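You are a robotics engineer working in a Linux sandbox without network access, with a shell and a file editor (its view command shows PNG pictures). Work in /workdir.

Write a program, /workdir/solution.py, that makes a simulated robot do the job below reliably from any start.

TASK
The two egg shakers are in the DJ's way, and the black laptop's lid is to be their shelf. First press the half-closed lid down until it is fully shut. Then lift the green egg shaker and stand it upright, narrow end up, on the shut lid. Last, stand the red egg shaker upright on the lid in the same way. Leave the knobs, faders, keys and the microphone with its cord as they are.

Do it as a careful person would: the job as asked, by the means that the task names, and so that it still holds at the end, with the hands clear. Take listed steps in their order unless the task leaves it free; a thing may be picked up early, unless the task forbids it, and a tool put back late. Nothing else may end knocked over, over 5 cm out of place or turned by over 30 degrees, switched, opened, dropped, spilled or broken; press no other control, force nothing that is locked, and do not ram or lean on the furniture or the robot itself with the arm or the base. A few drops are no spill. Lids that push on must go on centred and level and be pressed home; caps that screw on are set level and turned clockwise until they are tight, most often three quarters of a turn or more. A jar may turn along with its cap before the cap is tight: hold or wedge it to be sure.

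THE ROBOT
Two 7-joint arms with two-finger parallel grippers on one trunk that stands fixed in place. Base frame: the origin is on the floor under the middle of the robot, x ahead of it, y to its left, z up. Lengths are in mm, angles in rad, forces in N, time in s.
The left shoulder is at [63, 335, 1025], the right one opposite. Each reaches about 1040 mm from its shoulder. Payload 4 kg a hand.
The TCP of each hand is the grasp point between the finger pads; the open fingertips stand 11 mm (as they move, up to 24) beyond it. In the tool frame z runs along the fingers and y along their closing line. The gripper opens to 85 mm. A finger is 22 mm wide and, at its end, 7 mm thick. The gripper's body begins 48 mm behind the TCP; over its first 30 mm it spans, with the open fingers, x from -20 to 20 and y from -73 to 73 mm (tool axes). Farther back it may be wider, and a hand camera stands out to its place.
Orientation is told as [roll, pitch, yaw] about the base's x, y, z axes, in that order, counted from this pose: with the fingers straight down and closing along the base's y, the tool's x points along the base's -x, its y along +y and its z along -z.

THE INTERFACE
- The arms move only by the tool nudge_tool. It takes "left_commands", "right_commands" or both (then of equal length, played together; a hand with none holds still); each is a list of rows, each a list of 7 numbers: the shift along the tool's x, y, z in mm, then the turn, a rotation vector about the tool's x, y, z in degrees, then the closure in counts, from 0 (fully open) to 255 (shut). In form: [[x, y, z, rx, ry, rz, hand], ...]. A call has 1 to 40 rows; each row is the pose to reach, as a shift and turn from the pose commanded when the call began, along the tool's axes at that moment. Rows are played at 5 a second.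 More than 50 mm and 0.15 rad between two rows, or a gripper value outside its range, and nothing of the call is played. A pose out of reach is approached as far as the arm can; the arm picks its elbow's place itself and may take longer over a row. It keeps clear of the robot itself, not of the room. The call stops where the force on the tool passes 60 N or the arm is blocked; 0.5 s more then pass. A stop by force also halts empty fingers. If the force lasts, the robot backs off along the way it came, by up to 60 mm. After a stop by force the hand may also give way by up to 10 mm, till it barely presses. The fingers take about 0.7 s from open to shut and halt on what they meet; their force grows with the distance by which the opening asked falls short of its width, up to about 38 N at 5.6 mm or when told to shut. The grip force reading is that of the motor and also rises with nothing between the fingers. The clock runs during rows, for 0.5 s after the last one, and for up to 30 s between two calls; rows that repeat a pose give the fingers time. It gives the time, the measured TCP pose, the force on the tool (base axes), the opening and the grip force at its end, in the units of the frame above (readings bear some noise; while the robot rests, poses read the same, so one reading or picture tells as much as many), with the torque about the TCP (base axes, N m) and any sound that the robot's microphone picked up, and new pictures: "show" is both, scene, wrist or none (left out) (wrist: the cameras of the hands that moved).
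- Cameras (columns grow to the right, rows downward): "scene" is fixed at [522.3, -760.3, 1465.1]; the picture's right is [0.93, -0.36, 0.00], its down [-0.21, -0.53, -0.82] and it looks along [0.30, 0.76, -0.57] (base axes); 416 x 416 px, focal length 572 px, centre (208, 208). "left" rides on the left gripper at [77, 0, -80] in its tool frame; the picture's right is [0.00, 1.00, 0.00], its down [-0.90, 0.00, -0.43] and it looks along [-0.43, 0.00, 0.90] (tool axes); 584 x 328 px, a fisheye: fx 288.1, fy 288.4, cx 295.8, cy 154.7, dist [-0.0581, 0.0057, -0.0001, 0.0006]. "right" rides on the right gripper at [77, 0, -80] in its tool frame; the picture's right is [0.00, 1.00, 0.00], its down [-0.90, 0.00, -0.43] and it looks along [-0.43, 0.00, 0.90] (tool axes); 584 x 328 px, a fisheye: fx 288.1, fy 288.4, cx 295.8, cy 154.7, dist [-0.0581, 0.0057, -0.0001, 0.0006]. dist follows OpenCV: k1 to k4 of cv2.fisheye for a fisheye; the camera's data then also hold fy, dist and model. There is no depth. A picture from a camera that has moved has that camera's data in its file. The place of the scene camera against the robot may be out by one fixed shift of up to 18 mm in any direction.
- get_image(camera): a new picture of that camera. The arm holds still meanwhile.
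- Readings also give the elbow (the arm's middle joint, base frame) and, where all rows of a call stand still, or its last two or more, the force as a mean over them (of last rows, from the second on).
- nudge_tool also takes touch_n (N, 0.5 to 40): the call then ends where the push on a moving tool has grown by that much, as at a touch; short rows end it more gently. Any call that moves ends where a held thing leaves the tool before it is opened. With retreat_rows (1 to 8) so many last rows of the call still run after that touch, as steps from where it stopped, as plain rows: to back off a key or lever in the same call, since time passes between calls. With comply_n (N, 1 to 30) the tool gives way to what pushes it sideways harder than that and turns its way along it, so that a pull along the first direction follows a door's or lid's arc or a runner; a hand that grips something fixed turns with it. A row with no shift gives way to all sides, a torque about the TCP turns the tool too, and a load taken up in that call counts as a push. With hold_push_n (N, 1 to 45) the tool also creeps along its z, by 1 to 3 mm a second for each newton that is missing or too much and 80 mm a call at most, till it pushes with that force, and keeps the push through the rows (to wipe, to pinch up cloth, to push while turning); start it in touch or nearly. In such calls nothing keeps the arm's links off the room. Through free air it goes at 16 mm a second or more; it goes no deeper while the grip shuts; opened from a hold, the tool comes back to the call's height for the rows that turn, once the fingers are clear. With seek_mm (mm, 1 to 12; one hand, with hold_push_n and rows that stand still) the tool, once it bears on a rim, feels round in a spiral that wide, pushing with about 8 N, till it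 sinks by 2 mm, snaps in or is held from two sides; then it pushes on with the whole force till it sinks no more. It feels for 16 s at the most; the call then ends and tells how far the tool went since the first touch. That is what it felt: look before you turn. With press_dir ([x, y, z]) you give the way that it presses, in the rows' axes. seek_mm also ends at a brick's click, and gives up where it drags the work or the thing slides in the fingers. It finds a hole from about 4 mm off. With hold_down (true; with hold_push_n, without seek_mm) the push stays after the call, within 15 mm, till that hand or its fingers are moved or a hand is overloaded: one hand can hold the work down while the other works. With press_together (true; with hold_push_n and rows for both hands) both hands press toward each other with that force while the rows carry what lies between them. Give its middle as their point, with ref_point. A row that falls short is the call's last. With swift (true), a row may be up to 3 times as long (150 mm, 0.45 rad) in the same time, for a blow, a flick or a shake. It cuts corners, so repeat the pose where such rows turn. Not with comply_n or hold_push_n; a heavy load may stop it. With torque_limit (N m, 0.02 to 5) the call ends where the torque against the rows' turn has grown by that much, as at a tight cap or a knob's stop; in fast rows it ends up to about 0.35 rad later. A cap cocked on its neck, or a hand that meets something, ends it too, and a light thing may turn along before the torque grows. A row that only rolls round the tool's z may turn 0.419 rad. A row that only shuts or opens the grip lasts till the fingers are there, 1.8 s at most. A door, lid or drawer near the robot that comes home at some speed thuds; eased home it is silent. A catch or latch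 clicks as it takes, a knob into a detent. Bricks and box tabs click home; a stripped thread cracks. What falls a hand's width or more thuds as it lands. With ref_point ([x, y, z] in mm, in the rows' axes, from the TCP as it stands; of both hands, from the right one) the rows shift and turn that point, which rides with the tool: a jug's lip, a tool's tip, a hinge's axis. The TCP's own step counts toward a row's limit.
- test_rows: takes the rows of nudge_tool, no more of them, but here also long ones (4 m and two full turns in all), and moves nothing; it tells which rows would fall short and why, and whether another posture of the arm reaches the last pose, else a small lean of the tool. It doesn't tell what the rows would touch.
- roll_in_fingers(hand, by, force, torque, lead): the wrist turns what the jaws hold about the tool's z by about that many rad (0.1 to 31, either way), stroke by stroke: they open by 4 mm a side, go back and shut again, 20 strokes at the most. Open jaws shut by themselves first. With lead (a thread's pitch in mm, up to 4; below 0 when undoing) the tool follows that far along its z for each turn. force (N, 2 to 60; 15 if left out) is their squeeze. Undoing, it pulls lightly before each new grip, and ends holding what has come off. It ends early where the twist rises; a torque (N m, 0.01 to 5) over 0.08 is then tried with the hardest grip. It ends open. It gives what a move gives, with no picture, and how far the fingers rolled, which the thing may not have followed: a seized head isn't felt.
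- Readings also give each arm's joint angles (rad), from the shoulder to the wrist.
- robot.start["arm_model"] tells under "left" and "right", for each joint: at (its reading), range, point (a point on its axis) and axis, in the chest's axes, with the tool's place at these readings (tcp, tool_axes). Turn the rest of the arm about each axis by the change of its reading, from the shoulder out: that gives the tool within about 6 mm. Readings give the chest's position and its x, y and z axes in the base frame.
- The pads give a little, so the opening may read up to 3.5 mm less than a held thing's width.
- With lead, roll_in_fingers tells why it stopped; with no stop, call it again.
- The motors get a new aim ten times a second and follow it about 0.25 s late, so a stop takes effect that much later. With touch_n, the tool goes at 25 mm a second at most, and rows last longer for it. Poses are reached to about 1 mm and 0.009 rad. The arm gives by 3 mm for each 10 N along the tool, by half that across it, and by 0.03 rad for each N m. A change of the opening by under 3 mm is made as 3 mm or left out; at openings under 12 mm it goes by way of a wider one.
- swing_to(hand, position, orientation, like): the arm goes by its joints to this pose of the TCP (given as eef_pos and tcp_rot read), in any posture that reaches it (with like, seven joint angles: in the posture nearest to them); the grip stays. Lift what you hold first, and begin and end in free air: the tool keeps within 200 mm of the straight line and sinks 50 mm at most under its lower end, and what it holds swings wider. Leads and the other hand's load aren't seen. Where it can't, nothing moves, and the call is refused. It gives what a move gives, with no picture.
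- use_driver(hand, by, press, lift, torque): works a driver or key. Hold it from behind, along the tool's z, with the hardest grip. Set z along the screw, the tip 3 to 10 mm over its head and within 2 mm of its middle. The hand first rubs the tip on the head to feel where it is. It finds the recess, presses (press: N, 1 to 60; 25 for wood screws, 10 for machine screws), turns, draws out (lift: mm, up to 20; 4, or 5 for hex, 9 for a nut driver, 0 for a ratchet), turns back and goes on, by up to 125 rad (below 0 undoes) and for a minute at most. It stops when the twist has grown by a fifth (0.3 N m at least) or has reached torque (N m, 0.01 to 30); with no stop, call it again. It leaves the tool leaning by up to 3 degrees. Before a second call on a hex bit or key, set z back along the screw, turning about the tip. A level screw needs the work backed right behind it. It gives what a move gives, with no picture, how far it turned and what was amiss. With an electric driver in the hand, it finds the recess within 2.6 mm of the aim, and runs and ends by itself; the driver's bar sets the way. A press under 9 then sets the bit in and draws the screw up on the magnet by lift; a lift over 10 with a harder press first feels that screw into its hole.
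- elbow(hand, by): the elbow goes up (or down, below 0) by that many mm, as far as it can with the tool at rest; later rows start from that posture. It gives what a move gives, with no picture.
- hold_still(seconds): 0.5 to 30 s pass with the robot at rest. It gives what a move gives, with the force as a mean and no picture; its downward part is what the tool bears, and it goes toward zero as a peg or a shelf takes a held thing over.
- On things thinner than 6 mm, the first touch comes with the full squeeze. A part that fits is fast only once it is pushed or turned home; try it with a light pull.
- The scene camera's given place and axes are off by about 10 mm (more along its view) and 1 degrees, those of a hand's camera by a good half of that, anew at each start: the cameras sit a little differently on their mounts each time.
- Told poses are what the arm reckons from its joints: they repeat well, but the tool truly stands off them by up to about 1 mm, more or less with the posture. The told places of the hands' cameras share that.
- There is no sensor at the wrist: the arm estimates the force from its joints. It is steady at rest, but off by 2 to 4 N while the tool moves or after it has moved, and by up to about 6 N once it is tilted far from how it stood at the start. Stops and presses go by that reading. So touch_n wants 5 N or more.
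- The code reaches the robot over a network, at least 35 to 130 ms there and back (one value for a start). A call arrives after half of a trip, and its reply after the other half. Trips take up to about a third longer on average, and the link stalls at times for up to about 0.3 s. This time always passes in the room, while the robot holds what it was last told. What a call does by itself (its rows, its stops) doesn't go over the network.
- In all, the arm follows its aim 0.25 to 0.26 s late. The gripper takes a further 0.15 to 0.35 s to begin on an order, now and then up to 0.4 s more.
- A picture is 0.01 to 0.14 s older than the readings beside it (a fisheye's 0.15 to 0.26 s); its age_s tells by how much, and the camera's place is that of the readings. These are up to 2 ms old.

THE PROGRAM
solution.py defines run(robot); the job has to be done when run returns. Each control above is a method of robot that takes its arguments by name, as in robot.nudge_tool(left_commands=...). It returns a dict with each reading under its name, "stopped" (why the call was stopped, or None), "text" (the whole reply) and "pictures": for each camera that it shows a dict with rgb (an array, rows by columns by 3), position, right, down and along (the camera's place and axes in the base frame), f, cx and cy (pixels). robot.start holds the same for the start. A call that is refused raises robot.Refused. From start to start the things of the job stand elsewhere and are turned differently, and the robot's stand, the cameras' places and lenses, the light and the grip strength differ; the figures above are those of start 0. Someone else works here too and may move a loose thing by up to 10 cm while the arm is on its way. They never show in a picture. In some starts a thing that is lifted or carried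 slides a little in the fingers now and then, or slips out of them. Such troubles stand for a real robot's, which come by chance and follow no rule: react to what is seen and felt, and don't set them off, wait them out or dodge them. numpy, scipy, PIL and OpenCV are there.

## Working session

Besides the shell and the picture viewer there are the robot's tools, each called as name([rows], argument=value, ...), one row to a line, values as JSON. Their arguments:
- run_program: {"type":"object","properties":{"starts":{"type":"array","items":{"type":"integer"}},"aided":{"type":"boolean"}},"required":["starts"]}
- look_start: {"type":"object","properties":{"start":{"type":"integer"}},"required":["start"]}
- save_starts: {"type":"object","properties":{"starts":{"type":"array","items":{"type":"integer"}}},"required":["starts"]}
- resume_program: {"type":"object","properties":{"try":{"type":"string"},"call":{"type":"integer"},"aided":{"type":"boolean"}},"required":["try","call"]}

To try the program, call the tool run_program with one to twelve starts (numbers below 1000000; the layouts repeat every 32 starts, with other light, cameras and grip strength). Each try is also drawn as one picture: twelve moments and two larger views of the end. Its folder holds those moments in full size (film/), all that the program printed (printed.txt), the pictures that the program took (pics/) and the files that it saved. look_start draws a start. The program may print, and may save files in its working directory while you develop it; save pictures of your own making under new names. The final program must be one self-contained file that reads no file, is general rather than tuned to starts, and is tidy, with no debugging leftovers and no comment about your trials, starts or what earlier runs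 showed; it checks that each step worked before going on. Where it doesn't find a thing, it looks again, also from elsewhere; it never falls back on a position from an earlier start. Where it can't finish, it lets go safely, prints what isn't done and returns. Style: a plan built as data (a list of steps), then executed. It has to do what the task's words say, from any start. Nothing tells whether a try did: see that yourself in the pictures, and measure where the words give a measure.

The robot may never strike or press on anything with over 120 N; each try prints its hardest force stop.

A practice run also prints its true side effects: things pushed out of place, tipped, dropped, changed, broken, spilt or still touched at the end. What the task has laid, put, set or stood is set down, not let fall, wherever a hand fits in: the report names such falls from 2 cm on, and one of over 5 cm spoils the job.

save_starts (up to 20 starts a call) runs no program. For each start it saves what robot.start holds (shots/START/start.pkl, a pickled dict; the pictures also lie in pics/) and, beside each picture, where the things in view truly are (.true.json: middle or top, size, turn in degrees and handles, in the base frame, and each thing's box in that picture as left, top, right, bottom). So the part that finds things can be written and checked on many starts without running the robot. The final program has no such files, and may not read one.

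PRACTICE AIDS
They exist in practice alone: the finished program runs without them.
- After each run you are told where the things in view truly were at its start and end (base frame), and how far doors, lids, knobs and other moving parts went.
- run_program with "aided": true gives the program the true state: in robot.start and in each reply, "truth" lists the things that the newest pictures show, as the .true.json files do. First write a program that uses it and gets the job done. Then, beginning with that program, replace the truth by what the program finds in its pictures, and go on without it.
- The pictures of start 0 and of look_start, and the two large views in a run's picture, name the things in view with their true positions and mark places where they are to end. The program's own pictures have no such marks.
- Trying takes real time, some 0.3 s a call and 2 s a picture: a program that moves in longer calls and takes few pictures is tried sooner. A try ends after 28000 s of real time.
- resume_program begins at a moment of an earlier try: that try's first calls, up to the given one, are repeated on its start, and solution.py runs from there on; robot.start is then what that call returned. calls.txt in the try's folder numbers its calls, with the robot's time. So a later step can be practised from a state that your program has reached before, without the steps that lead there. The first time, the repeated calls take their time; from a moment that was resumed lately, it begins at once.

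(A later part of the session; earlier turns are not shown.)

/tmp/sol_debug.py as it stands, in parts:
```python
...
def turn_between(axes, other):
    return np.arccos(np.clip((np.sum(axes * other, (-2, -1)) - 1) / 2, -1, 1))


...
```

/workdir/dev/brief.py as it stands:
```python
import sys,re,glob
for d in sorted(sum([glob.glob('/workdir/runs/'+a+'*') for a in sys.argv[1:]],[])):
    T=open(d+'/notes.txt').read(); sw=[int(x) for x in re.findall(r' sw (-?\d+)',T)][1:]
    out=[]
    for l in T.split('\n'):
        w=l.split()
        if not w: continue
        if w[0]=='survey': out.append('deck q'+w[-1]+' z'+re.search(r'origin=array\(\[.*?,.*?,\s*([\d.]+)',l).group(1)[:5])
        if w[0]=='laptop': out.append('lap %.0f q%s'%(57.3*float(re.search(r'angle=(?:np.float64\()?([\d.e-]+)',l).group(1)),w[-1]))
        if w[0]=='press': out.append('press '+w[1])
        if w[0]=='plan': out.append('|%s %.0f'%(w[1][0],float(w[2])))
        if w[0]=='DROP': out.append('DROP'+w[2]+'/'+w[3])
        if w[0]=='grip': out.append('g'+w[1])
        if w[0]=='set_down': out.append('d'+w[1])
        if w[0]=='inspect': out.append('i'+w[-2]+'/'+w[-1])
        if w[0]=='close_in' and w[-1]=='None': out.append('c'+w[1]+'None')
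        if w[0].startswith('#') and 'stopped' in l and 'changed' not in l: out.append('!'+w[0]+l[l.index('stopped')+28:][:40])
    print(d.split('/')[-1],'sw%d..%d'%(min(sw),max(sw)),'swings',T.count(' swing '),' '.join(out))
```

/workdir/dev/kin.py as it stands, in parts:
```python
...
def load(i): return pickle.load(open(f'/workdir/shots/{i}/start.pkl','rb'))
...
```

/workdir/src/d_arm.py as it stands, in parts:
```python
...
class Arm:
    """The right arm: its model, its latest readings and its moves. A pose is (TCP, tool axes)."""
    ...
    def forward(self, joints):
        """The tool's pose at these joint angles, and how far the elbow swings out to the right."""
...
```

run_program(starts=[38,39,40,41])

```text
start 38: the program ran to its end; ended at 261 s after 188 calls; force stops 0; side effects: shaker tipped; shaker was dropped, not set down; egg shaker was let fall 6 cm into its place; picture: runs/011_start38/film.png
truly, at the start (base frame, mm): laptop lid middle [983.0, -52.0, 885.0], turned to 30.0 degrees (shut 0.0, open 116.0); egg shaker middle [715.0, -134.0, 879.0], turned 40.0 degrees; laptop middle [973.0, -62.0, 810.0], turned -45.0 degrees; egg shaker middle [878.0, -341.0, 879.0], turned -140.0 degrees; broadcast microphone middle [443.0, -11.0, 1203.0], turned to -0.0 degrees (shut -40.0, open 30.0); controller left play key middle [609.0, -206.0, 837.0], slid to -0.0 (shut 0.0, open 2.0); controller left cue key middle [628.0, -225.0, 837.0], slid to -0.0 (shut 0.0, open 2.0); controller left sync key middle [648.0, -244.0, 837.0], slid to -0.0 (shut 0.0, open 2.0); controller left pad one middle [631.0, -184.0, 837.0], slid to -0.0 (shut 0.0, open 2.0); controller left pad two middle [647.0, -200.0, 837.0], slid to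 -0.0 (shut 0.0, open 2.0); controller left pad three middle [662.0, -215.0, 837.0], slid to -0.0 (shut 0.0, open 2.0); controller left pad four middle [678.0, -231.0, 837.0], slid to -0.0 (shut 0.0, open 2.0); controller left tempo slider middle [692.0, -248.0, 843.0], slid to 20.0 (shut 0.0, open 40.0); jog wheel cover middle [526.0, -95.0, 800.0], turned -153.0 degrees; controller crossfader middle [721.0, -318.0, 843.0], slid to 22.0 (shut 0.0, open 44.0); left jog wheel middle [720.0, -151.0, 844.0], turned to -0.0 degrees (shut 0.0, open 360.0)
truly, at the end (base frame, mm): laptop lid middle [972.0, -63.0, 826.0], turned to -0.0 degrees (shut 0.0, open 116.0); egg shaker middle [878.0, -46.0, 857.0], turned 48.0 degrees; laptop middle [973.0, -62.0, 810.0], turned -45.0 degrees; egg shaker middle [926.0, -216.0, 832.0], turned -62.0 degrees; broadcast microphone middle [443.0, -11.0, 1203.0], turned to -0.0 degrees (shut -40.0, open 30.0); controller crossfader middle [721.0, -318.0, 843.0], slid to 22.0 (shut 0.0, open 44.0); controller left sync key middle [648.0, -244.0, 837.0], slid to -0.0 (shut 0.0, open 2.0); controller left cue key middle [628.0, -225.0, 837.0], slid to -0.0 (shut 0.0, open 2.0); controller left tempo slider middle [691.0, -248.0, 843.0], slid to 20.0 (shut 0.0, open 40.0); controller right channel fader middle [757.0, -310.0, 843.0], slid to 0.0 (shut 0.0, open 40.0); controller left pad four middle [678.0, -231.0, 837.0], slid to -0.0 (shut 0.0, open 2.0); controller left play key middle [609.0, -206.0, 837.0], slid to -0.0 (shut 0.0, open 2.0); controller right sync key middle [777.0, -372.0, 837.0], slid to -0.0 (shut 0.0, open 2.0); controller left pad three middle [662.0, -215.0, 837.0], slid to -0.0 (shut 0.0, open 2.0); controller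 left pad two middle [647.0, -200.0, 837.0], slid to -0.0 (shut 0.0, open 2.0); controller right cue key middle [797.0, -391.0, 837.0], slid to -0.0 (shut 0.0, open 2.0)
truly, parts that move: laptop lid turns from 0 (shut) to 116 (open) degrees: 30 at the start, -0 to 30 on the way, -0 at the end; broadcast microphone turns from -40 (shut) to 30 (open) degrees: -0 at the start, -0 to -0 on the way, -0 at the end; controller left play key slides from 0 (shut) to 2 (open) mm: -0 at the start, -0 to -0 on the way, -0 at the end; controller left cue key slides from 0 (shut) to 2 (open) mm: -0 at the start, -0 to -0 on the way, -0 at the end; controller left sync key slides from 0 (shut) to 2 (open) mm: -0 at the start, -0 to -0 on the way, -0 at the end; controller left pad one slides from 0 (shut) to 2 (open) mm: -0 at the start, -0 to -0 on the way, -0 at the end; controller left pad two slides from 0 (shut) to 2 (open) mm: -0 at the start, -0 to -0 on the way, -0 at the end; controller left pad three slides from 0 (shut) to 2 (open) mm: -0 at the start, -0 to -0 on the way, -0 at the end
Done: find the egg shakers and the controller.
Done: press the laptop's lid shut.
Done: stand the green egg shaker on the lid.
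The red egg shaker slipped out of the fingers; looking for it.
Stopped: the red egg shaker is not to be seen.
Not done: stand the red egg shaker on the lid; check the shelf with the hand clear.

start 39: the program ran to its end; ended at 243 s after 165 calls; force stops 0; side effects: boom mic was changed; picture: runs/011_start39/film.png
truly, at the start (base frame, mm): laptop lid middle [913.0, -52.0, 885.0], turned to 30.0 degrees (shut 0.0, open 116.0); egg shaker middle [631.0, -139.0, 879.0], turned -3.0 degrees; laptop middle [902.0, -62.0, 810.0], turned -45.0 degrees; egg shaker middle [842.0, -316.0, 879.0], turned -65.0 degrees; jog wheel cover middle [452.0, 20.0, 800.0], turned 110.0 degrees; mixer channel one fader middle [558.0, 250.0, 880.0], slid to 57.0 (shut 0.0, open 60.0); mixer channel two fader middle [577.0, 228.0, 879.0], slid to 54.0 (shut 0.0, open 60.0); twist tie middle [543.0, 124.0, 802.0], turned -135.0 degrees; mixer channel three fader middle [599.0, 210.0, 880.0], slid to 57.0 (shut 0.0, open 60.0); controller left play key middle [538.0, -207.0, 837.0], slid to -0.0 (shut 0.0, open 2.0); mixer channel four fader middle [619.0, 190.0, 880.0], slid to 57.0 (shut 0.0, open 60.0); controller left cue key middle [558.0, -225.0, 837.0], slid to -0.0 (shut 0.0, open 2.0); mixer channel one pan knob middle [587.0, 278.0, 886.0], turned to 135.0 degrees (shut 0.0, open 270.0); controller left pad one middle [560.0, -184.0, 837.0], slid to -0.0 (shut 0.0, open 2.0); jog wheel cover middle [455.0, -95.0, 800.0], turned -153.0 degrees; mixer channel five fader middle [639.0, 170.0, 880.0], slid to 57.0 (shut 0.0, open 60.0)
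truly, at the end (base frame, mm): laptop lid middle [901.0, -64.0, 826.0], turned to -0.0 degrees (shut 0.0, open 116.0); egg shaker middle [807.0, -45.0, 857.0], turned -138.0 degrees; laptop middle [902.0, -62.0, 810.0], turned -45.0 degrees; egg shaker middle [891.0, -128.0, 857.0], turned -42.0 degrees; controller left gain knob middle [741.0, -172.0, 846.0], turned to 135.0 degrees (shut 0.0, open 270.0); controller left treble knob middle [723.0, -189.0, 846.0], turned to 135.0 degrees (shut 0.0, open 270.0); controller browse knob middle [767.0, -200.0, 845.0], turned to 0.0 degrees (shut 0.0, open 270.0); controller left bass knob middle [706.0, -207.0, 846.0], turned to 135.0 degrees (shut 0.0, open 270.0); controller master knob middle [746.0, -221.0, 846.0], turned to 135.0 degrees (shut 0.0, open 270.0); controller right gain knob middle [795.0, -225.0, 846.0], turned to 135.0 degrees (shut 0.0, open 270.0); controller left filter knob middle [688.0, -225.0, 846.0], turned to 135.0 degrees (shut 0.0, open 270.0); left jog wheel middle [649.0, -151.0, 844.0], turned to -9.7 degrees (shut 0.0, open 360.0); controller right treble knob middle [778.0, -243.0, 846.0], turned to 135.0 degrees (shut 0.0, open 270.0); controller load key middle [729.0, -238.0, 837.0], slid to -0.0 (shut 0.0, open 2.0); controller right bass knob middle [760.0, -260.0, 846.0], turned to 135.0 degrees (shut 0.0, open 270.0); controller left channel fader middle [686.0, -253.0, 843.0], slid to 40.0 (shut 0.0, open 40.0)
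truly, parts that move: laptop lid turns from 0 (shut) to 116 (open) degrees: 30 at the start, -0 to 30 on the way, -0 at the end; mixer channel one fader slides from 0 (shut) to 60 (open) mm: 57 at the start, 57 to 57 on the way, 57 at the end; mixer channel two fader slides from 0 (shut) to 60 (open) mm: 54 at the start, 54 to 54 on the way, 54 at the end; mixer channel three fader slides from 0 (shut) to 60 (open) mm: 57 at the start, 57 to 57 on the way, 57 at the end; controller left play key slides from 0 (shut) to 2 (open) mm: -0 at the start, -0 to -0 on the way, -0 at the end; mixer channel four fader slides from 0 (shut) to 60 (open) mm: 57 at the start, 57 to 57 on the way, 57 at the end; controller left cue key slides from 0 (shut) to 2 (open) mm: -0 at the start, -0 to -0 on the way, -0 at the end; mixer channel one pan knob turns from 0 (shut) to 270 (open) degrees: 135 at the start, 135 to 135 on the way, 135 at the end
Done: find the egg shakers and the controller.
Done: press the laptop's lid shut.
The green egg shaker slipped out of the fingers; looking for it.
The green egg shaker slipped out of the fingers; looking for it.
The green egg shaker slipped out of the fingers; looking for it.
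Done: stand the green egg shaker on the lid.
Done: stand the red egg shaker on the lid.
Done: check the shelf with the hand clear.

start 40: the program ran to its end; ended at 205 s after 140 calls; force stops 0; side effects: shaker tipped; egg shaker was let fall 4 cm into its place; picture: runs/011_start40/film.png
truly, at the start (base frame, mm): laptop lid middle [913.0, -52.0, 885.0], turned to 30.0 degrees (shut 0.0, open 116.0); egg shaker middle [640.0, -146.0, 879.0], turned 130.0 degrees; laptop middle [902.0, -62.0, 810.0], turned -45.0 degrees; egg shaker middle [839.0, -301.0, 879.0], turned -125.0 degrees; microphone yoke middle [404.0, 12.0, 1234.0], turned to 0.0 degrees (shut -60.0, open 60.0); microphone boom arm middle [486.0, 159.0, 1334.0], turned to -0.0 degrees (shut -22.0, open 25.0); broadcast microphone middle [372.0, -11.0, 1203.0], turned to -0.0 degrees (shut -40.0, open 30.0); mixer channel three fader middle [599.0, 210.0, 880.0], slid to 57.0 (shut 0.0, open 60.0); mixer channel four fader middle [619.0, 190.0, 880.0], slid to 57.0 (shut 0.0, open 60.0); mixer channel two fader middle [576.0, 228.0, 879.0], slid to 54.0 (shut 0.0, open 60.0); mixer channel five fader middle [639.0, 170.0, 880.0], slid to 57.0 (shut 0.0, open 60.0); mixer channel one fader middle [558.0, 250.0, 880.0], slid to 57.0 (shut 0.0, open 60.0); mixer channel six fader middle [659.0, 150.0, 880.0], slid to 57.0 (shut 0.0, open 60.0); mixer channel three pan knob middle [627.0, 238.0, 886.0], turned to 135.0 degrees (shut 0.0, open 270.0); mixer channel four pan knob middle [647.0, 218.0, 886.0], turned to 135.0 degrees (shut 0.0, open 270.0); mixer monitor fader middle [645.0, 84.0, 873.0], slid to -0.0 (shut 0.0, open 60.0)
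truly, at the end (base frame, mm): laptop lid middle [901.0, -63.0, 826.0], turned to -0.0 degrees (shut 0.0, open 116.0); egg shaker middle [807.0, -44.0, 857.0], turned 131.0 degrees; laptop middle [902.0, -62.0, 810.0], turned -45.0 degrees; egg shaker middle [1024.0, -85.0, 848.0], turned -158.0 degrees; controller right gain knob middle [795.0, -225.0, 846.0], turned to 135.0 degrees (shut 0.0, open 270.0); microphone yoke middle [404.0, 12.0, 1234.0], turned to 0.0 degrees (shut -60.0, open 60.0); controller browse knob middle [767.0, -199.0, 845.0], turned to 0.0 degrees (shut 0.0, open 270.0); controller left gain knob middle [741.0, -171.0, 846.0], turned to 135.0 degrees (shut 0.0, open 270.0); microphone boom arm middle [486.0, 159.0, 1334.0], turned to -0.0 degrees (shut -22.0, open 25.0); controller right treble knob middle [778.0, -242.0, 846.0], turned to 135.0 degrees (shut 0.0, open 270.0); controller cord middle [749.0, -153.0, 803.0]; drumstick middle [723.0, -86.0, 807.0], turned 134.0 degrees; controller master knob middle [746.0, -221.0, 846.0], turned to 135.0 degrees (shut 0.0, open 270.0); drumstick middle [722.0, -65.0, 807.0], turned 134.0 degrees; controller left treble knob middle [724.0, -189.0, 846.0], turned to 135.0 degrees (shut 0.0, open 270.0); controller right bass knob middle [760.0, -260.0, 846.0], turned to 135.0 degrees (shut 0.0, open 270.0)
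truly, parts that move: laptop lid turns from 0 (shut) to 116 (open) degrees: 30 at the start, -0 to 30 on the way, -0 at the end; microphone yoke turns from -60 (shut) to 60 (open) degrees: 0 at the start, 0 to 0 on the way, 0 at the end; microphone boom arm turns from -22 (shut) to 25 (open) degrees: -0 at the start, -0 to -0 on the way, -0 at the end; broadcast microphone turns from -40 (shut) to 30 (open) degrees: -0 at the start, -0 to -0 on the way, -0 at the end; mixer channel three fader slides from 0 (shut) to 60 (open) mm: 57 at the start, 57 to 57 on the way, 57 at the end; mixer channel four fader slides from 0 (shut) to 60 (open) mm: 57 at the start, 57 to 57 on the way, 57 at the end; mixer channel two fader slides from 0 (shut) to 60 (open) mm: 54 at the start, 54 to 54 on the way, 54 at the end; mixer channel five fader slides from 0 (shut) to 60 (open) mm: 57 at the start, 57 to 57 on the way, 57 at the end
Done: find the egg shakers and the controller.
Done: press the laptop's lid shut.
Done: stand the green egg shaker on the lid.
The red egg shaker slipped out of the fingers; looking for it.
Stopped: the fingers cannot get at the red egg shaker.
Not done: stand the red egg shaker on the lid; check the shelf with the hand clear.

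start 41: the program ran to its end; ended at 115 s after 71 calls; force stops 0; side effects: shaker tipped; picture: runs/011_start41/film.png
truly, at the start (base frame, mm): laptop lid middle [913.0, -52.0, 885.0], turned to 30.0 degrees (shut 0.0, open 116.0); egg shaker middle [671.0, -156.0, 879.0], turned 62.0 degrees; laptop middle [902.0, -62.0, 810.0], turned -45.0 degrees; egg shaker middle [800.0, -313.0, 879.0], turned -136.0 degrees; microphone yoke middle [404.0, 12.0, 1234.0], turned to 0.0 degrees (shut -60.0, open 60.0); broadcast microphone middle [372.0, -11.0, 1203.0], turned to -0.0 degrees (shut -40.0, open 30.0); mixer monitor fader middle [645.0, 84.0, 873.0], slid to -0.0 (shut 0.0, open 60.0); mixer echo return fader middle [661.0, 68.0, 873.0], slid to -0.0 (shut 0.0, open 60.0); mixer channel five fader middle [639.0, 170.0, 880.0], slid to 57.0 (shut 0.0, open 60.0); mixer channel six fader middle [659.0, 150.0, 880.0], slid to 57.0 (shut 0.0, open 60.0); mixer channel four fader middle [619.0, 190.0, 880.0], slid to 57.0 (shut 0.0, open 60.0); mixer channel three fader middle [599.0, 210.0, 880.0], slid to 57.0 (shut 0.0, open 60.0); mixer channel two fader middle [576.0, 228.0, 879.0], slid to 54.0 (shut 0.0, open 60.0); mixer main fader middle [692.0, 37.0, 873.0], slid to -0.0 (shut 0.0, open 60.0); mixer channel five pan knob middle [667.0, 198.0, 886.0], turned to 135.0 degrees (shut 0.0, open 270.0); mixer channel six pan knob middle [687.0, 178.0, 886.0], turned to 135.0 degrees (shut 0.0, open 270.0)
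truly, at the end (base frame, mm): laptop lid middle [901.0, -63.0, 826.0], turned to -0.0 degrees (shut 0.0, open 116.0); egg shaker middle [646.0, -158.0, 870.0], turned 156.0 degrees; laptop middle [902.0, -62.0, 810.0], turned -45.0 degrees; egg shaker middle [800.0, -313.0, 879.0], turned -136.0 degrees; microphone yoke middle [404.0, 12.0, 1234.0], turned to 0.0 degrees (shut -60.0, open 60.0); broadcast microphone middle [372.0, -11.0, 1203.0], turned to -0.0 degrees (shut -40.0, open 30.0); controller left pad one middle [560.0, -184.0, 837.0], slid to -0.0 (shut 0.0, open 2.0); controller left play key middle [538.0, -206.0, 837.0], slid to -0.0 (shut 0.0, open 2.0); controller left pad two middle [576.0, -200.0, 837.0], slid to -0.0 (shut 0.0, open 2.0); controller left cue key middle [558.0, -225.0, 837.0], slid to -0.0 (shut 0.0, open 2.0); controller left pad three middle [592.0, -215.0, 837.0], slid to -0.0 (shut 0.0, open 2.0); controller left sync key middle [577.0, -244.0, 837.0], slid to -0.0 (shut 0.0, open 2.0); controller left pad four middle [607.0, -231.0, 837.0], slid to -0.0 (shut 0.0, open 2.0); left jog wheel middle [649.0, -151.0, 844.0], turned to -1.7 degrees (shut 0.0, open 360.0); controller left tempo slider middle [621.0, -248.0, 843.0], slid to 20.0 (shut 0.0, open 40.0); controller left filter knob middle [688.0, -225.0, 846.0], turned to 135.0 degrees (shut 0.0, open 270.0)
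truly, parts that move: laptop lid turns from 0 (shut) to 116 (open) degrees: 30 at the start, -0 to 30 on the way, -0 at the end; microphone yoke turns from -60 (shut) to 60 (open) degrees: 0 at the start, 0 to 0 on the way, 0 at the end; broadcast microphone turns from -40 (shut) to 30 (open) degrees: -0 at the start, -0 to -0 on the way, -0 at the end; mixer monitor fader slides from 0 (shut) to 60 (open) mm: -0 at the start, -0 to -0 on the way, -0 at the end; mixer echo return fader slides from 0 (shut) to 60 (open) mm: -0 at the start, -0 to -0 on the way, -0 at the end; mixer channel five fader slides from 0 (shut) to 60 (open) mm: 57 at the start, 57 to 57 on the way, 57 at the end; mixer channel six fader slides from 0 (shut) to 60 (open) mm: 57 at the start, 57 to 57 on the way, 57 at the end; mixer channel four fader slides from 0 (shut) to 60 (open) mm: 57 at the start, 57 to 57 on the way, 57 at the end
Done: find the egg shakers and the controller.
Done: press the laptop's lid shut.
The green egg shaker slipped out of the fingers; looking for it.
Stopped: the arm has no posture for the next pose.
Not done: stand the green egg shaker on the lid; stand the red egg shaker on the lid; check the shelf with the hand clear.
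```

```bash
cd /workdir; python3 dev/brief.py 011; sed -n '/DROP/,$p' runs/011_start39/notes.txt | cut -c1-135 | grep -v close_in | head -110
```

```text
011_start38 sw-6..63 swings 12 deck q0.67 z799.4 lap 31 q0.58 press 28.81 lap 4 q0.42 |g 35 |g 35 g39.6 d2.59 i0.24/2 |r 50 g41.6 DROP5/14
011_start39 sw-24..60 swings 7 deck q0.66 z800. lap 31 q0.59 press 29.33 lap 0 q0.37 |g 25 g38.8 DROP2/13 i0.22/2 i0.22/3 |g 130 g46.4 !#59): the held thing left the tool; the com i0.31/2 i0.31/3 |g 150 g58.4 !#81): the held thing left the tool; the com i0.26/2 i0.29/3 |g 90 g56.0 d3.21 d3.21 i0.27/2 i0.27/3 |g 55 c0None g38.8 d6.47 d6.57 i0.2/2 |r 35 g38.8 d3.01 d3.21 i0.16/2
011_start40 sw-4..66 swings 5 deck q0.71 z799.2 lap 30 q0.51 press 29.42 lap 5 q0.44 |g 25 g39.1 d0.13 i0.24/2 |r 35 |r 35 g41.4 DROP10/13 i1.2/2 i1.16/4 |r 90 c70None i1.18/4 |r 90 c70None i1.19/2 i1.16/4 |r 90 c70None i1.19/4 |r 90 c70None i0.25/3
011_start41 sw-9..61 swings 2 deck q0.72 z800.7 lap 30 q0.65 press 29.32 lap 4 q0.43 |g 25 g42.0 DROP7/12 i0.24/2 i0.24/3 |g 120 g38.4 d3.34 d3.34 i0.22/2 i0.22/3 |g 70
DROP 1 2 13
   #38 nudge 61.8 [ 656. -122.  944.] gap 0.0 sw 22 [-0.01  0.64 -0.57  1.5   0.56  0.69 -1.61] 
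   #39 nudge 62.5 [ 656. -122.  944.] gap 0.0 sw 22 [-0.01  0.64 -0.57  1.5   0.56  0.69 -1.61] 
   #40 nudge 65.5 [ 558. -167. 1044.] gap 85.2 sw 28 [-0.56  0.42 -1.15  1.74  0.59  0.77 -0.36] 
   #42 nudge 67.6 [ 692. -138.  952.] gap 85.2 sw 38 [-0.09  0.85 -0.84  1.16  0.73  1.1  -0.44] 
   #44 nudge 69.6 [ 656. -208.  949.] gap 85.2 sw 48 [-0.75  0.87 -1.16  1.81  0.92  0.3  -0.01] 
inspect green [ 756.53 -121.    834.74] [ 0.94 -0.12 -0.31] 0.22 2
   #46 nudge 71.9 [ 635. -143.  944.] gap 85.2 sw -6 [ 0.59  0.46  0.29  1.96  0.51  0.   -0.69] 
inspect green [ 756.51 -121.2   834.98] [ 0.94 -0.12 -0.32] 0.22 3
plan green 130.0 [ 0.72  1.89 12.44] 85.0 [ 647.06 -150.23  871.  ] [ 0.84 -0.55  0.  ] 4.88
   #48 nudge 74.6 [ 636. -144. 1059.] gap 85.2 sw 1 [ 0.38  0.28  0.    1.76  0.33  0.39 -0.44] 
   #49 swing 78.4 [ 736. -138. 1060.] gap 85.2 sw 35 [ 0.02  0.88 -0.66  0.62  0.39  1.44  0.19] 
   #50 nudge 80.0 [ 736. -138.  931.] gap 85.2 sw 32 [-0.05  0.93 -0.65  0.98  0.42  1.07  0.13] 
   #52 nudge 81.0 [ 742. -132.  899.] gap 85.2 sw 32 [-0.04  0.97 -0.63  0.99  0.43  1.01  0.12] 
   #54 nudge 82.1 [ 742. -133.  900.] gap 85.2 sw 32 [-0.04  0.97 -0.63  0.99  0.43  1.01  0.12] 
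   #56 nudge 85.3 [ 752. -122.  846.] gap 85.2 sw 32 [-0.01  1.05 -0.6   0.99  0.45  0.93  0.13] 
   #58 nudge 87.3 [ 753. -122.  847.] gap 46.4 sw 32 [-0.01  1.05 -0.6   0.99  0.45  0.93  0.12] 
grip 46.4
   #59 nudge 88.6 [ 753. -121.  897.] gap 34.8 sw 32 [ 0.    1.   -0.61  0.91  0.43  1.05  0.14] stopped in row 4 (right hand): the hel
   #60 nudge 89.7 [ 753. -122.  897.] gap 0.0 sw 32 [ 0.    1.   -0.61  0.91  0.42  1.05  0.14] 
   #61 nudge 90.7 [ 753. -121.  940.] gap 0.0 sw 32 [ 0.02  0.97 -0.62  0.83  0.4   1.16  0.16] 
   #62 nudge 92.4 [ 654. -163. 1043.] gap 84.8 sw 20 [-0.15  0.49 -0.61  1.45  0.34  0.8  -0.12] 
   #64 nudge 94.1 [ 697. -129.  945.] gap 84.8 sw 22 [ 0.07  0.78 -0.49  1.16  0.44  0.99 -0.27] 
   #66 nudge 96.2 [ 653. -206.  955.] gap 84.8 sw 40 [-0.7   0.77 -1.03  1.81  0.45  0.24  0.39] 
inspect green [ 755.77 -112.01  833.29] [ 0.94 -0.31 -0.16] 0.31 2
   #68 nudge 98.4 [ 633. -136.  948.] gap 84.8 sw -6 [ 0.6   0.45  0.29  1.95  0.01  0.01 -0.2 ] 
inspect green [ 755.52 -112.2   832.71] [ 0.94 -0.32 -0.12] 0.31 3
plan green 150.0 [-0.81  0.81 11.33] 85.0 [ 647.06 -150.23  871.  ] [ 0.84 -0.55  0.  ] 5.78
   #70 nudge 101.1 [ 633. -137. 1060.] gap 84.8 sw -5 [ 0.65  0.28  0.34  1.77  0.04  0.36 -0.19] 
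   #71 swing 104.7 [ 722. -142. 1060.] gap 84.8 sw 34 [-0.25  0.71 -0.81  1.16  0.32  0.91  0.46] 
   #72 nudge 106.4 [ 722. -140.  919.] gap 84.8 sw 32 [-0.24  0.83 -0.72  1.4   0.38  0.55  0.45] 
   #74 nudge 107.5 [ 732. -132.  892.] gap 84.8 sw 32 [-0.21  0.89 -0.69  1.38  0.4   0.51  0.44] 
   #76 nudge 108.5 [ 732. -132.  894.] gap 84.8 sw 32 [-0.21  0.89 -0.69  1.38  0.4   0.52  0.45] 
   #78 nudge 111.7 [ 751. -115.  844.] gap 84.8 sw 31 [-0.14  0.98 -0.62  1.33  0.42  0.45  0.42] 
   #80 nudge 113.6 [ 751. -115.  844.] gap 58.4 sw 31 [-0.14  0.98 -0.62  1.33  0.42  0.45  0.42] 
grip 58.4
   #81 nudge 115.1 [ 751. -115.  895.] gap 46.4 sw 31 [-0.15  0.91 -0.66  1.29  0.39  0.55  0.43] stopped in row 4 (right hand): the he
   #82 nudge 116.2 [ 751. -115.  895.] gap 0.0 sw 31 [-0.15  0.91 -0.66  1.29  0.39  0.55  0.43] 
   #83 nudge 117.2 [ 751. -115.  940.] gap 0.0 sw 32 [-0.15  0.86 -0.69  1.24  0.36  0.66  0.44] 
   #84 nudge 119.0 [ 652. -157. 1043.] gap 84.8 sw 16 [-0.08  0.47 -0.51  1.45  0.26  0.79 -0.06] 
   #86 nudge 120.7 [ 687. -132.  944.] gap 84.8 sw 17 [ 0.11  0.73 -0.38  1.21  0.33  0.95 -0.21] 
   #88 nudge 122.7 [ 644. -208.  954.] gap 84.8 sw 38 [-0.7   0.74 -1.    1.84  0.31  0.21  0.52] 
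inspect green [ 744.48 -113.99  834.16] [ 0.73 -0.68 -0.05] 0.26 2
   #90 nudge 125.0 [ 623. -139.  947.] gap 84.8 sw -6 [ 0.6   0.44  0.29  1.99 -0.19 -0.01  0.01] 
inspect green [ 744.67 -114.51  834.34] [ 0.73 -0.69 -0.05] 0.29 3
plan green 90.0 [-1.  0. 11.] 85.0 [ 647.06 -150.23  871.  ] [ 0.12 -0.99  0.  ] 5.19
   #92 nudge 127.7 [ 623. -139. 1060.] gap 84.8 sw -8 [ 0.79  0.27  0.51  1.81 -0.1   0.35 -0.06] 
   #93 swing 131.5 [ 726. -140. 1060.] gap 84.8 sw 33 [-0.08  0.81 -0.67  0.79  0.25  1.29  0.45] 
   #94 nudge 133.1 [ 726. -140.  927.] gap 84.8 sw 32 [-0.14  0.9  -0.66  1.1   0.29  0.93  0.45] 
   #96 nudge 134.1 [ 731. -131.  898.] gap 84.8 sw 31 [-0.11  0.94 -0.63  1.1   0.3   0.89  0.43] 
   #98 nudge 135.1 [ 732. -132.  898.] gap 84.8 sw 31 [-0.12  0.94 -0.64  1.11  0.3   0.88  0.43] 
   #100 nudge 138.3 [ 744. -117.  845.] gap 84.8 sw 31 [-0.08  1.03 -0.61  1.09  0.32  0.81  0.44] 
   #102 nudge 140.2 [ 744. -117.  845.] gap 56.0 sw 31 [-0.08  1.03 -0.61  1.09  0.32  0.81  0.44] 
grip 56.0
   #103 nudge 141.5 [ 743. -117.  894.] gap 56.0 sw 31 [-0.07  0.97 -0.61  1.03  0.3   0.92  0.43] 
   #104 nudge 143.9 [ 644. -151.  907.] gap 56.0 sw 7 [ 0.24  0.59 -0.16  1.63  0.38  0.53 -0.53] 
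   #105 nudge 148.4 [ 644. -151.  885.] gap 56.0 sw 6 [ 0.26  0.62 -0.13  1.66  0.4   0.46 -0.55] stopped in row 20 (right hand): the f
set_down 3.21 stopped in row 20 (right hand): the force on the tool change
   #106 nudge 150.1 [ 643. -151.  885.] gap 56.0 sw 6 [ 0.27  0.62 -0.12  1.67  0.4   0.45 -0.56] stopped in row 6 (right hand): the fo
set_down 3.21 stopped in row 6 (right hand): the force on the tool changed
   #107 nudge 151.7 [ 643. -151.  884.] gap 78.0 sw 6 [ 0.25  0.62 -0.13  1.67  0.39  0.46 -0.55] 
   #108 nudge 154.0 [ 616. -154.  974.] gap 78.0 sw 7 [ 0.22  0.45 -0.2   1.63  0.33  0.67 -0.48] 
   #109 nudge 155.3 [ 615. -154. 1060.] gap 84.8 sw 8 [ 0.2   0.38 -0.24  1.45  0.26  0.91 -0.4 ] 
   #110 swing 157.9 [ 590. -167. 1060.] gap 85.2 sw 33 [-0.27  0.55 -0.98  1.36  0.56  1.19 -0.42] 
   #111 nudge 159.3 [ 589. -168.  981.] gap 84.8 sw 32 [-0.26  0.6  -0.92  1.54  0.65  0.98 -0.51] 
   #113 nudge 161.3 [ 564. -227.  953.] gap 85.2 sw 42 [-0.94  0.71 -1.2   2.09  0.86  0.14 -0.01] 
inspect green [ 651.22 -149.63  871.39] [ 0.1  -0.99 -0.07] 0.27 2
   #115 nudge 163.8 [ 547. -170.  945.] gap 84.8 sw -5 [ 0.65  0.29  0.32  2.24 -0.31 -0.12  0.14] 
inspect green [ 651.36 -150.15  872.83] [ 0.1  -0.99 -0.07] 0.27 3
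plan green 55.0 [3.1  0.   8.13] 85.0 [807.21 -43.56 857.  ] [0. 0. 1.] 2.55
   #117 nudge 165.8 [ 556. -168. 1060.] gap 84.8 sw -7 [ 1.28  0.13  1.    2.02 -0.06  0.31 -0.08] 
   #118 swing 171.1 [ 656. -197. 1060.] gap 85.2 sw 33 [-0.32  0.88 -0.64  0.8  -0.2   1.55 -1.59] 
   #119 nudge 172.6 [ 656. -196.  952.] gap 84.8 sw 32 [-0.36  0.95 -0.64  1.03 -0.18  1.3  -1.47] 
   #121 nudge 173.7 [ 654. -182.  924.] gap 84.8 sw 32 [-0.34  0.97 -0.63  1.08 -0.18  1.22 -1.46] 
   #123 nudge 174.7 [ 654. -183.  923.] gap 85.2 sw 32 [-0.34  0.97 -0.63  1.08 -0.18  1.22 -1.45] 
   #125 nudge 177.7 [ 652. -155.  877.] gap 84.8 sw 31 [-0.3   1.03 -0.61  1.14 -0.19  1.11 -1.44] 
   #127 nudge 180.4 [ 651. -155.  877.] gap 38.8 sw 31 [-0.3   1.02 -0.61  1.14 -0.19  1.11 -1.44] 
grip 38.8
   #128 nudge 181.6 [ 651. -154.  907.] gap 38.8 sw 31 [-0.29  0.98 -0.61  1.11 -0.2   1.16 -1.47] 
   #129 nudge 183.2 [ 651. -154. 1059.] gap 38.8 sw 31 [-0.25  0.85 -0.61  0.84 -0.23  1.5  -1.63] 
REFUSED swing
   #130 nudge 188.3 [ 799.  -46. 1060.] gap 38.8 sw 18 [ 0.13  0.68 -0.43  1.33  0.96  0.31 -0.79] 
   #131 nudge 190.9 [800. -46. 885.] gap 38.8 sw -21 [ 0.66  0.93  0.5   1.53  0.73 -0.33 -1.03] 
   #132 nudge 195.4 [801. -47. 866.] gap 38.8 sw -24 [ 0.68  0.97  0.54  1.53  0.66 -0.38 -0.99] stopped in row 20 (right hand): the fo
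set_down 6.47 stopped in row 20 (right hand): the force on the tool change
   #133 nudge 197.1 [801. -47. 866.] gap 38.8 sw -23 [ 0.67  0.97  0.53  1.53  0.66 -0.38 -0.99] stopped in row 5 (right hand): the for
set_down 6.57 stopped in row 5 (right hand): the force on the tool changed
   #134 nudge 198.6 [800. -48. 866.] gap 63.2 sw -23 [ 0.67  0.96  0.52  1.53  0.68 -0.37 -1.  ] 
   #135 nudge 200.8 [750. -65. 933.] gap 63.2 sw -19 [ 0.7   0.75  0.51  1.71  0.72 -0.33 -0.95] 
   #136 nudge 203.1 [ 750.  -65. 1059.] gap 85.2 sw 10 [ 0.21  0.54 -0.25  1.55  1.03  0.17 -0.96] 
   #137 swing 208.3 [ 722.  -76. 1060.] gap 85.2 sw 34 [ 0.2   0.88 -0.64  0.6   0.53  1.45 -0.18] 
   #138 nudge 209.6 [752. -65. 968.] gap 85.2 sw 34 [ 0.19  0.99 -0.64  0.68  0.58  1.28 -0.21] 
   #140 nudge 211.7 [ 724. -133.  952.] gap 85.2 sw 45 [-0.46  0.91 -1.01  1.52  0.61  0.39  0.27] 
inspect green [806.87 -44.59 859.3 ] [0. 0. 1.] 0.2 2
plan red 35.0 [1.87 0.   6.9 ] 85.0 [ 892.32 -128.16  857.  ] [0. 0. 1.] 0.5
   #142 nudge 214.2 [ 798. -314.  958.] gap 85.2 sw 19 [-0.2   0.76 -0.42  1.28  0.55  0.59 -0.4 ] 
   #144 nudge 215.3 [ 811. -316.  933.] gap 85.2 sw 18 [-0.17  0.81 -0.38  1.25  0.56  0.56 -0.42] 
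   #146 nudge 216.3 [ 811. -315.  933.] gap 85.2 sw 19 [-0.18  0.81 -0.39  1.26  0.56  0.55 -0.41] 
   #148 nudge 219.3 [ 838. -317.  886.] gap 85.2 sw 18 [-0.15  0.92 -0.35  1.18  0.58  0.51 -0.41] 
   #150 nudge 221.7 [ 838. -317.  886.] gap 38.8 sw 18 [-0.15  0.92 -0.35  1.18  0.58  0.51 -0.41] 
grip 38.8
   #151 nudge 222.8 [ 838. -317.  917.] gap 38.8 sw 19 [-0.15  0.89 -0.38  1.15  0.55  0.58 -0.38] 
   #152 nudge 225.8 [ 887. -130.  886.] gap 38.8 sw 35 [ 0.01  1.16 -0.62  0.71  0.55  0.78  0.04] 
   #153 nudge 230.4 [ 888. -131.  865.] gap 38.8 sw 35 [ 0.01  1.19 -0.61  0.73  0.55  0.73  0.04] stopped in row 20 (right hand): the 
set_down 3.01 stopped in row 20 (right hand): the force on the tool change
   #154 nudge 232.4 [ 888. -130.  865.] gap 38.8 sw 34 [ 0.01  1.18 -0.6   0.74  0.55  0.72  0.03] stopped in row 7 (right hand): the f
set_down 3.21 stopped in row 7 (right hand): the force on the tool changed
   #155 nudge 234.1 [ 888. -130.  865.] gap 63.6 sw 35 [ 0.01  1.19 -0.61  0.73  0.55  0.73  0.04] 
   #156 nudge 236.6 [ 854. -146.  948.] gap 63.6 sw 33 [-0.05  1.   -0.62  0.86  0.51  0.79  0.02] 
   #157 nudge 238.1 [ 826. -144.  963.] gap 85.2 sw 30 [ 0.13  1.06 -0.51  0.53  0.49  1.23 -0.14] 
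```

View /workdir/runs/011_start39/film.png

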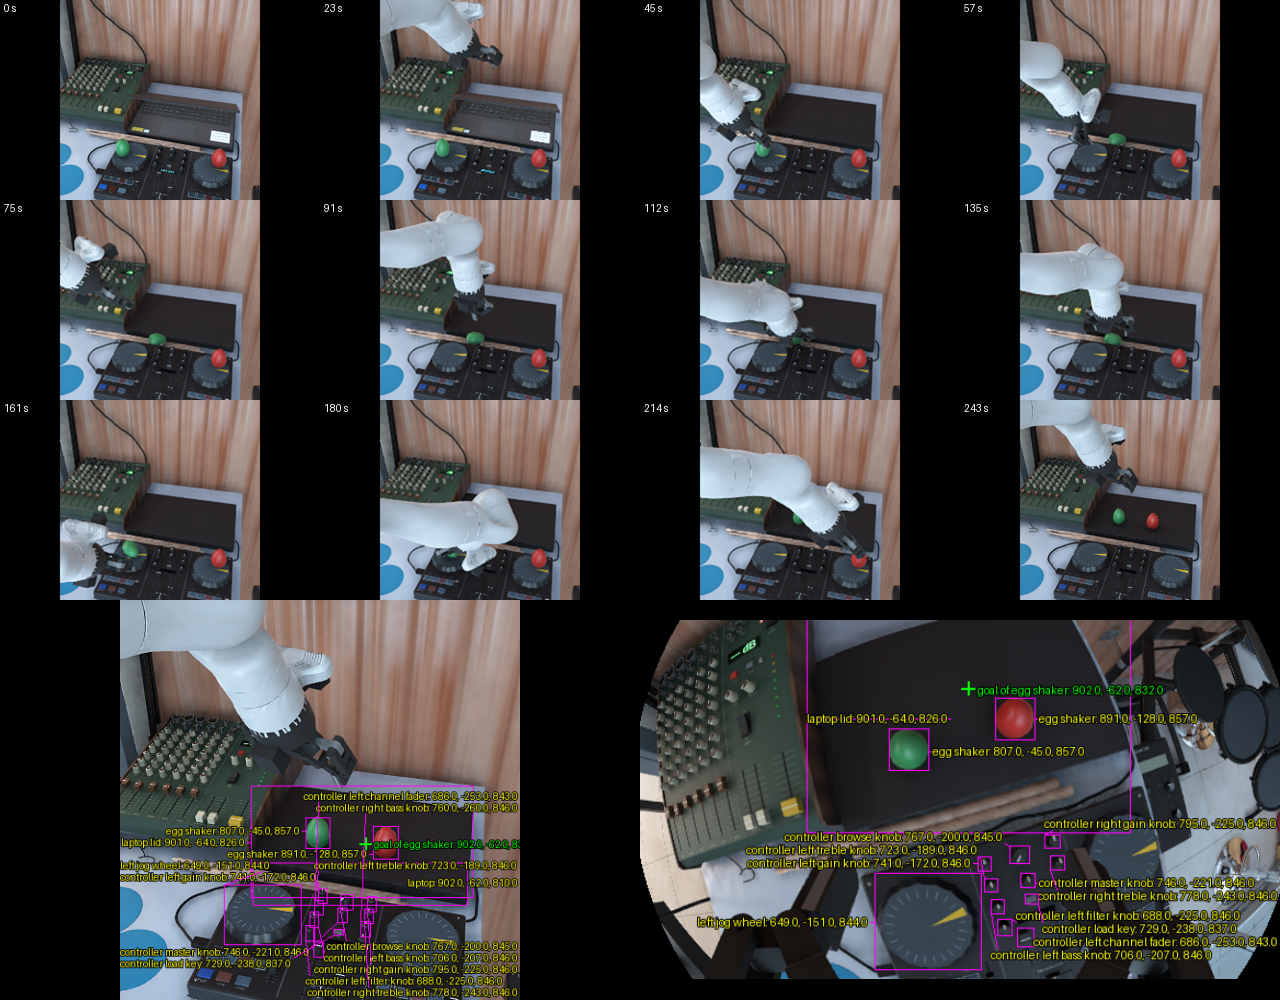

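```bash
cd /workdir; cat > dev/w1.py <<'E'
import pickle,sys,glob,numpy as np
exec(''.join(open('/workdir/src/'+f).read() for f in ('a_head.py','b_see.py','c_egg.py','d_arm.py')))
class R: start=pickle.load(open('/workdir/shots/7/start.pkl','rb'))
arm=Arm(R)
def jac(q):
    turn,shift,pts,axs=np.eye(3),np.zeros(3),[],[]
    for joint,pivot,h in zip(Rotation.from_rotvec(arm.hinges*(q-arm.rest)[:,None]).as_matrix(),arm.pivots,arm.hinges):
        pts.append(turn@pivot+shift); axs.append(turn@h)
        shift,turn=shift+turn@(pivot-joint@pivot),turn@joint
    tcp=turn@arm.rest_pose[0]+shift
    axs=np.array(axs); return tcp,turn@arm.rest_pose[1],np.vstack([np.cross(axs,tcp-np.array(pts)).T/1000,axs.T])
data=[]
for f in sorted(glob.glob('/workdir/runs/0[01][16789]_*/log.pkl')):
    L=pickle.load(open(f,'rb')); prev=None
    for i,(n,k,r) in enumerate(L):
        if n=='get_image': continue
        if prev is not None and n=='nudge_tool' and not r['stopped'] and 'out of reach' not in r['text'] and i>3 and len(k['right_commands'])>2:
            data.append((f[14:26]+'#%d'%(i+1),np.array(prev['right_joint angles']),np.array(k['right_commands']),np.array(r['right_joint angles'])))
        prev=r
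def sim(q,rows,lam=0.02,w=1.0,it=4,k0=0.0,ref=None):
    p0,A0,_=jac(q); q=q.copy()
    for row in rows:
        p,A=p0+A0@row[:3],A0@Rotation.from_rotvec(row[3:6],degrees=True).as_matrix()
        for _ in range(it):
            t,B,J=jac(q); e=np.r_[(p-t)/1000,w*Rotation.from_matrix(A@B.T).as_rotvec()]; J[3:]*=w
            P=J.T@np.linalg.inv(J@J.T+lam**2*np.eye(6))
            q=q+P@e
            if k0: q=q+k0*(np.eye(7)-np.linalg.pinv(J)@J)@(ref-q)
    return q
if __name__=='__main__':
    print(len(data))
    sw=lambda q:np.degrees(arm.forward(q)[2])
    D=data[::2]
    true=np.array([sw(d[3])-sw(d[1]) for d in D]); print('rms change',true.std())
    for lam,w in((0.001,1),(0.02,1),(0.05,0.3)):
        pred=np.array([sw(sim(d[1],d[2],lam,w))-sw(d[1]) for d in D]); e=pred-true
        print(lam,w,'rms',np.sqrt((e**2).mean()).round(2),np.percentile(abs(e),[50,90,99,100]).round(1),'corr',np.corrcoef(pred,true)[0,1].round(2))
    for i in np.argsort(-abs(e))[:12]: print(D[i][0],len(D[i][2]),round(sw(D[i][1])),true[i].round(),pred[i].round(),D[i][1].round(2),D[i][3].round(2))
E
python3 dev/w1.py
```

```text
765
rms change 15.989351042491558
0.001 1 rms 15.06 [  0.5   2.4  89.1 159. ] corr 0.72
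0.02 1 rms 12.46 [  0.5   2.4  29.8 179.4] corr 0.78
0.05 0.3 rms 20.01 [  0.5   2.2 113.  244. ] corr 0.62
009_start38/#55 14 73 -0.0 -244.0 [ 0.    1.37 -1.09  0.07  0.87  1.3   0.21] [ 0.    1.37 -1.09  0.07  0.87  1.3   0.21]
011_start40/#56 13 35 -0.0 -193.0 [-0.02  1.13 -0.64  0.78  0.61  0.74 -1.4 ] [-0.02  1.13 -0.64  0.78  0.61  0.74 -1.4 ]
011_start40/#58 13 33 0.0 123.0 [-0.06  1.04 -0.64  0.89  0.6   0.74 -1.42] [-0.06  1.04 -0.64  0.89  0.6   0.74 -1.42]
008_start36/#52 12 46 -0.0 117.0 [-0.09  1.24 -0.82  0.7   0.75  0.71  0.04] [-0.09  1.24 -0.82  0.7   0.75  0.71  0.04]
008_start33/#34 13 34 -0.0 112.0 [ 0.06  0.92 -0.73  1.17  0.88  0.79 -0.57] [ 0.06  0.92 -0.72  1.17  0.88  0.79 -0.57]
011_start41/#34 12 40 8.0 110.0 [ 0.04  1.02 -0.79  1.02  0.88  0.93 -0.48] [ 0.    1.07 -0.95  1.02  1.03  1.    0.56]
008_start34/#55 17 29 2.0 35.0 [-0.41  0.86 -0.65  1.58  1.92  0.35 -1.59] [-0.26  0.98 -0.63  1.33  1.56  0.29 -1.13]
011_start38/#59 14 35 9.0 38.0 [-0.22  1.09 -0.68  1.1   1.21  0.35 -0.68] [-0.28  1.14 -0.84  1.1   1.41  0.44  0.68]
011_start39/#34 13 32 -12.0 17.0 [-0.1   0.79 -0.78  1.48  0.88  0.74 -0.63] [ 0.04  0.71 -0.5   1.49  0.59  0.62 -1.64]
011_start40/#73 6 66 -44.0 -30.0 [-0.24  1.22 -1.2   0.6   0.74  0.93  0.48] [ 0.18  1.05 -0.4   0.74  0.65  0.69 -0.45]
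011_start40/#101 6 57 -44.0 -31.0 [-0.21  1.18 -1.04  0.58  0.55  0.92  0.54] [ 0.23  1.07 -0.22  0.7   0.43  0.66 -0.35]
011_start40/#139 6 57 -43.0 -31.0 [-0.19  1.2  -1.03  0.57  0.56  0.89  0.53] [ 0.22  1.04 -0.23  0.75  0.44  0.64 -0.36]
```

```bash
cd /workdir; cat > dev/w2.py <<'E'
exec(open('/workdir/dev/w1.py').read().split("if __name__")[0])
sw=lambda q:np.degrees(arm.forward(q)[2])
D=[]
for d in data:
    p0,A0,_=jac(d[1]); p1,A1,_=jac(d[3]); row=d[2][-1]
    if np.linalg.norm(p0+A0@row[:3]-p1)<15 and turn_between(A1,A0@Rotation.from_rotvec(row[3:6],degrees=True).as_matrix())<0.05 and abs(sw(d[3])-sw(d[1]))>4: D.append(d)
true=np.array([sw(d[3])-sw(d[1]) for d in D]); print(len(D),'rms change',true.std())
for lam,w,it in ((0.001,1,3),(0.02,1,3),(0.02,0.3,3),(0.005,0.3,3),(0.01,1,1),(0.01,1,2)):
    pred=np.array([sw(sim(d[1],d[2],lam,w,it))-sw(d[1]) for d in D]); e=pred-true
    print(lam,w,it,'rms',np.sqrt((e**2).mean()).round(2),np.percentile(abs(e),[50,90,99,100]).round(1),'slope',(pred@true/(pred@pred)).round(2))
for i in np.argsort(-abs(e))[:12]: print(D[i][0],len(D[i][2]),round(sw(D[i][1])),true[i].round(),pred[i].round(),D[i][1].round(2),D[i][3].round(2))
for i,d in enumerate(D):
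    if sw(d[3])<-3: print('neg',d[0],round(sw(d[1])),true[i].round(),pred[i].round())
E
python3 dev/w2.py
```

```text
366 rms change 22.40736938951478
0.001 1 3 rms 2.62 [ 0.7  2.2 11.8 14.3] slope 1.01
0.02 1 3 rms 2.6 [ 0.7  2.1 11.8 14.2] slope 1.01
0.02 0.3 3 rms 2.58 [ 0.7  2.  11.8 14.3] slope 1.01
0.005 0.3 3 rms 2.61 [ 0.7  2.2 11.8 14.3] slope 1.01
0.01 1 1 rms 2.6 [ 0.7  2.1 12.1 13.9] slope 1.0
0.01 1 2 rms 2.61 [ 0.7  2.2 11.8 14.2] slope 1.01
011_start40/#129 6 63 -45.0 -30.0 [-0.22  1.22 -1.14  0.59  0.66  0.9   0.5 ] [ 0.2   1.07 -0.31  0.72  0.56  0.67 -0.4 ]
011_start40/#73 6 66 -44.0 -30.0 [-0.24  1.22 -1.2   0.6   0.74  0.93  0.48] [ 0.18  1.05 -0.4   0.74  0.65  0.69 -0.45]
011_start40/#101 6 57 -44.0 -31.0 [-0.21  1.18 -1.04  0.58  0.55  0.92  0.54] [ 0.23  1.07 -0.22  0.7   0.43  0.66 -0.35]
011_start40/#139 6 57 -43.0 -31.0 [-0.19  1.2  -1.03  0.57  0.56  0.89  0.53] [ 0.22  1.04 -0.23  0.75  0.44  0.64 -0.36]
008_start37/#92 4 59 -14.0 -3.0 [-0.47  1.1  -1.19  1.28  0.99  0.53  0.02] [-0.06  0.94 -0.87  0.69  0.66  1.14  0.02]
011_start40/#93 5 38 -35.0 -47.0 [-0.12  1.25 -0.68  0.95 -0.31  0.01  0.95] [ 0.19  0.93 -0.01  0.71 -0.14  0.81  0.22]
011_start40/#121 5 33 -32.0 -43.0 [-0.08  1.22 -0.6   0.97 -0.29 -0.04  0.86] [ 0.2   0.94  0.01  0.68 -0.14  0.83  0.22]
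006_start2/l#64 4 62 -12.0 -3.0 [-0.44  1.13 -1.22  1.23  1.02  0.57  0.03] [-0.01  0.98 -0.93  0.6   0.73  1.2   0.03]
007_start35/#64 4 61 -13.0 -3.0 [-0.42  1.12 -1.22  1.22  0.98  0.58  0.06] [ 0.    0.98 -0.91  0.6   0.71  1.2   0.04]
008_start33/#80 4 45 -17.0 -7.0 [-0.4   0.97 -0.97  1.36  0.63  0.38  0.23] [ 0.01  0.83 -0.59  0.83  0.35  1.03  0.12]
008_start34/#89 4 64 -13.0 -3.0 [-0.44  1.15 -1.25  1.22  1.03  0.6   0.04] [-0.03  0.99 -0.97  0.61  0.76  1.19  0.03]
008_start36/#81 4 44 -16.0 -7.0 [-0.53  0.93 -0.99  1.47  0.67  0.34  0.18] [-0.12  0.76 -0.64  0.98  0.38  0.97  0.08]
neg 007_start35/#41 57 -61.0 -62.0
neg 007_start50/#41 60 -69.0 -72.0
neg 008_start34/#43 64 -67.0 -72.0
neg 008_start37/#45 45 -51.0 -51.0
neg 008_start37/#59 32 -37.0 -39.0
neg 011_start38/#83 35 -40.0 -40.0
neg 011_start38/#107 35 -40.0 -40.0
neg 011_start38/#119 37 -40.0 -41.0
neg 011_start38/#131 34 -39.0 -40.0
neg 011_start38/#143 37 -41.0 -41.0
neg 011_start38/#155 34 -40.0 -40.0
neg 011_start38/#167 37 -41.0 -41.0
neg 011_start38/#179 35 -40.0 -40.0
neg 011_start39/#46 48 -54.0 -54.0
neg 011_start39/#68 39 -46.0 -46.0
neg 011_start39/#90 37 -43.0 -44.0
neg 011_start39/#115 41 -46.0 -48.0
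neg 011_start39/#131 18 -39.0 -39.0
neg 011_start39/#135 -23 4.0 4.0
neg 011_start40/#85 35 -38.0 -31.0
neg 011_start41/#69 40 -44.0 -46.0
neg 011_start41/#71 -3 -6.0 -7.0
```

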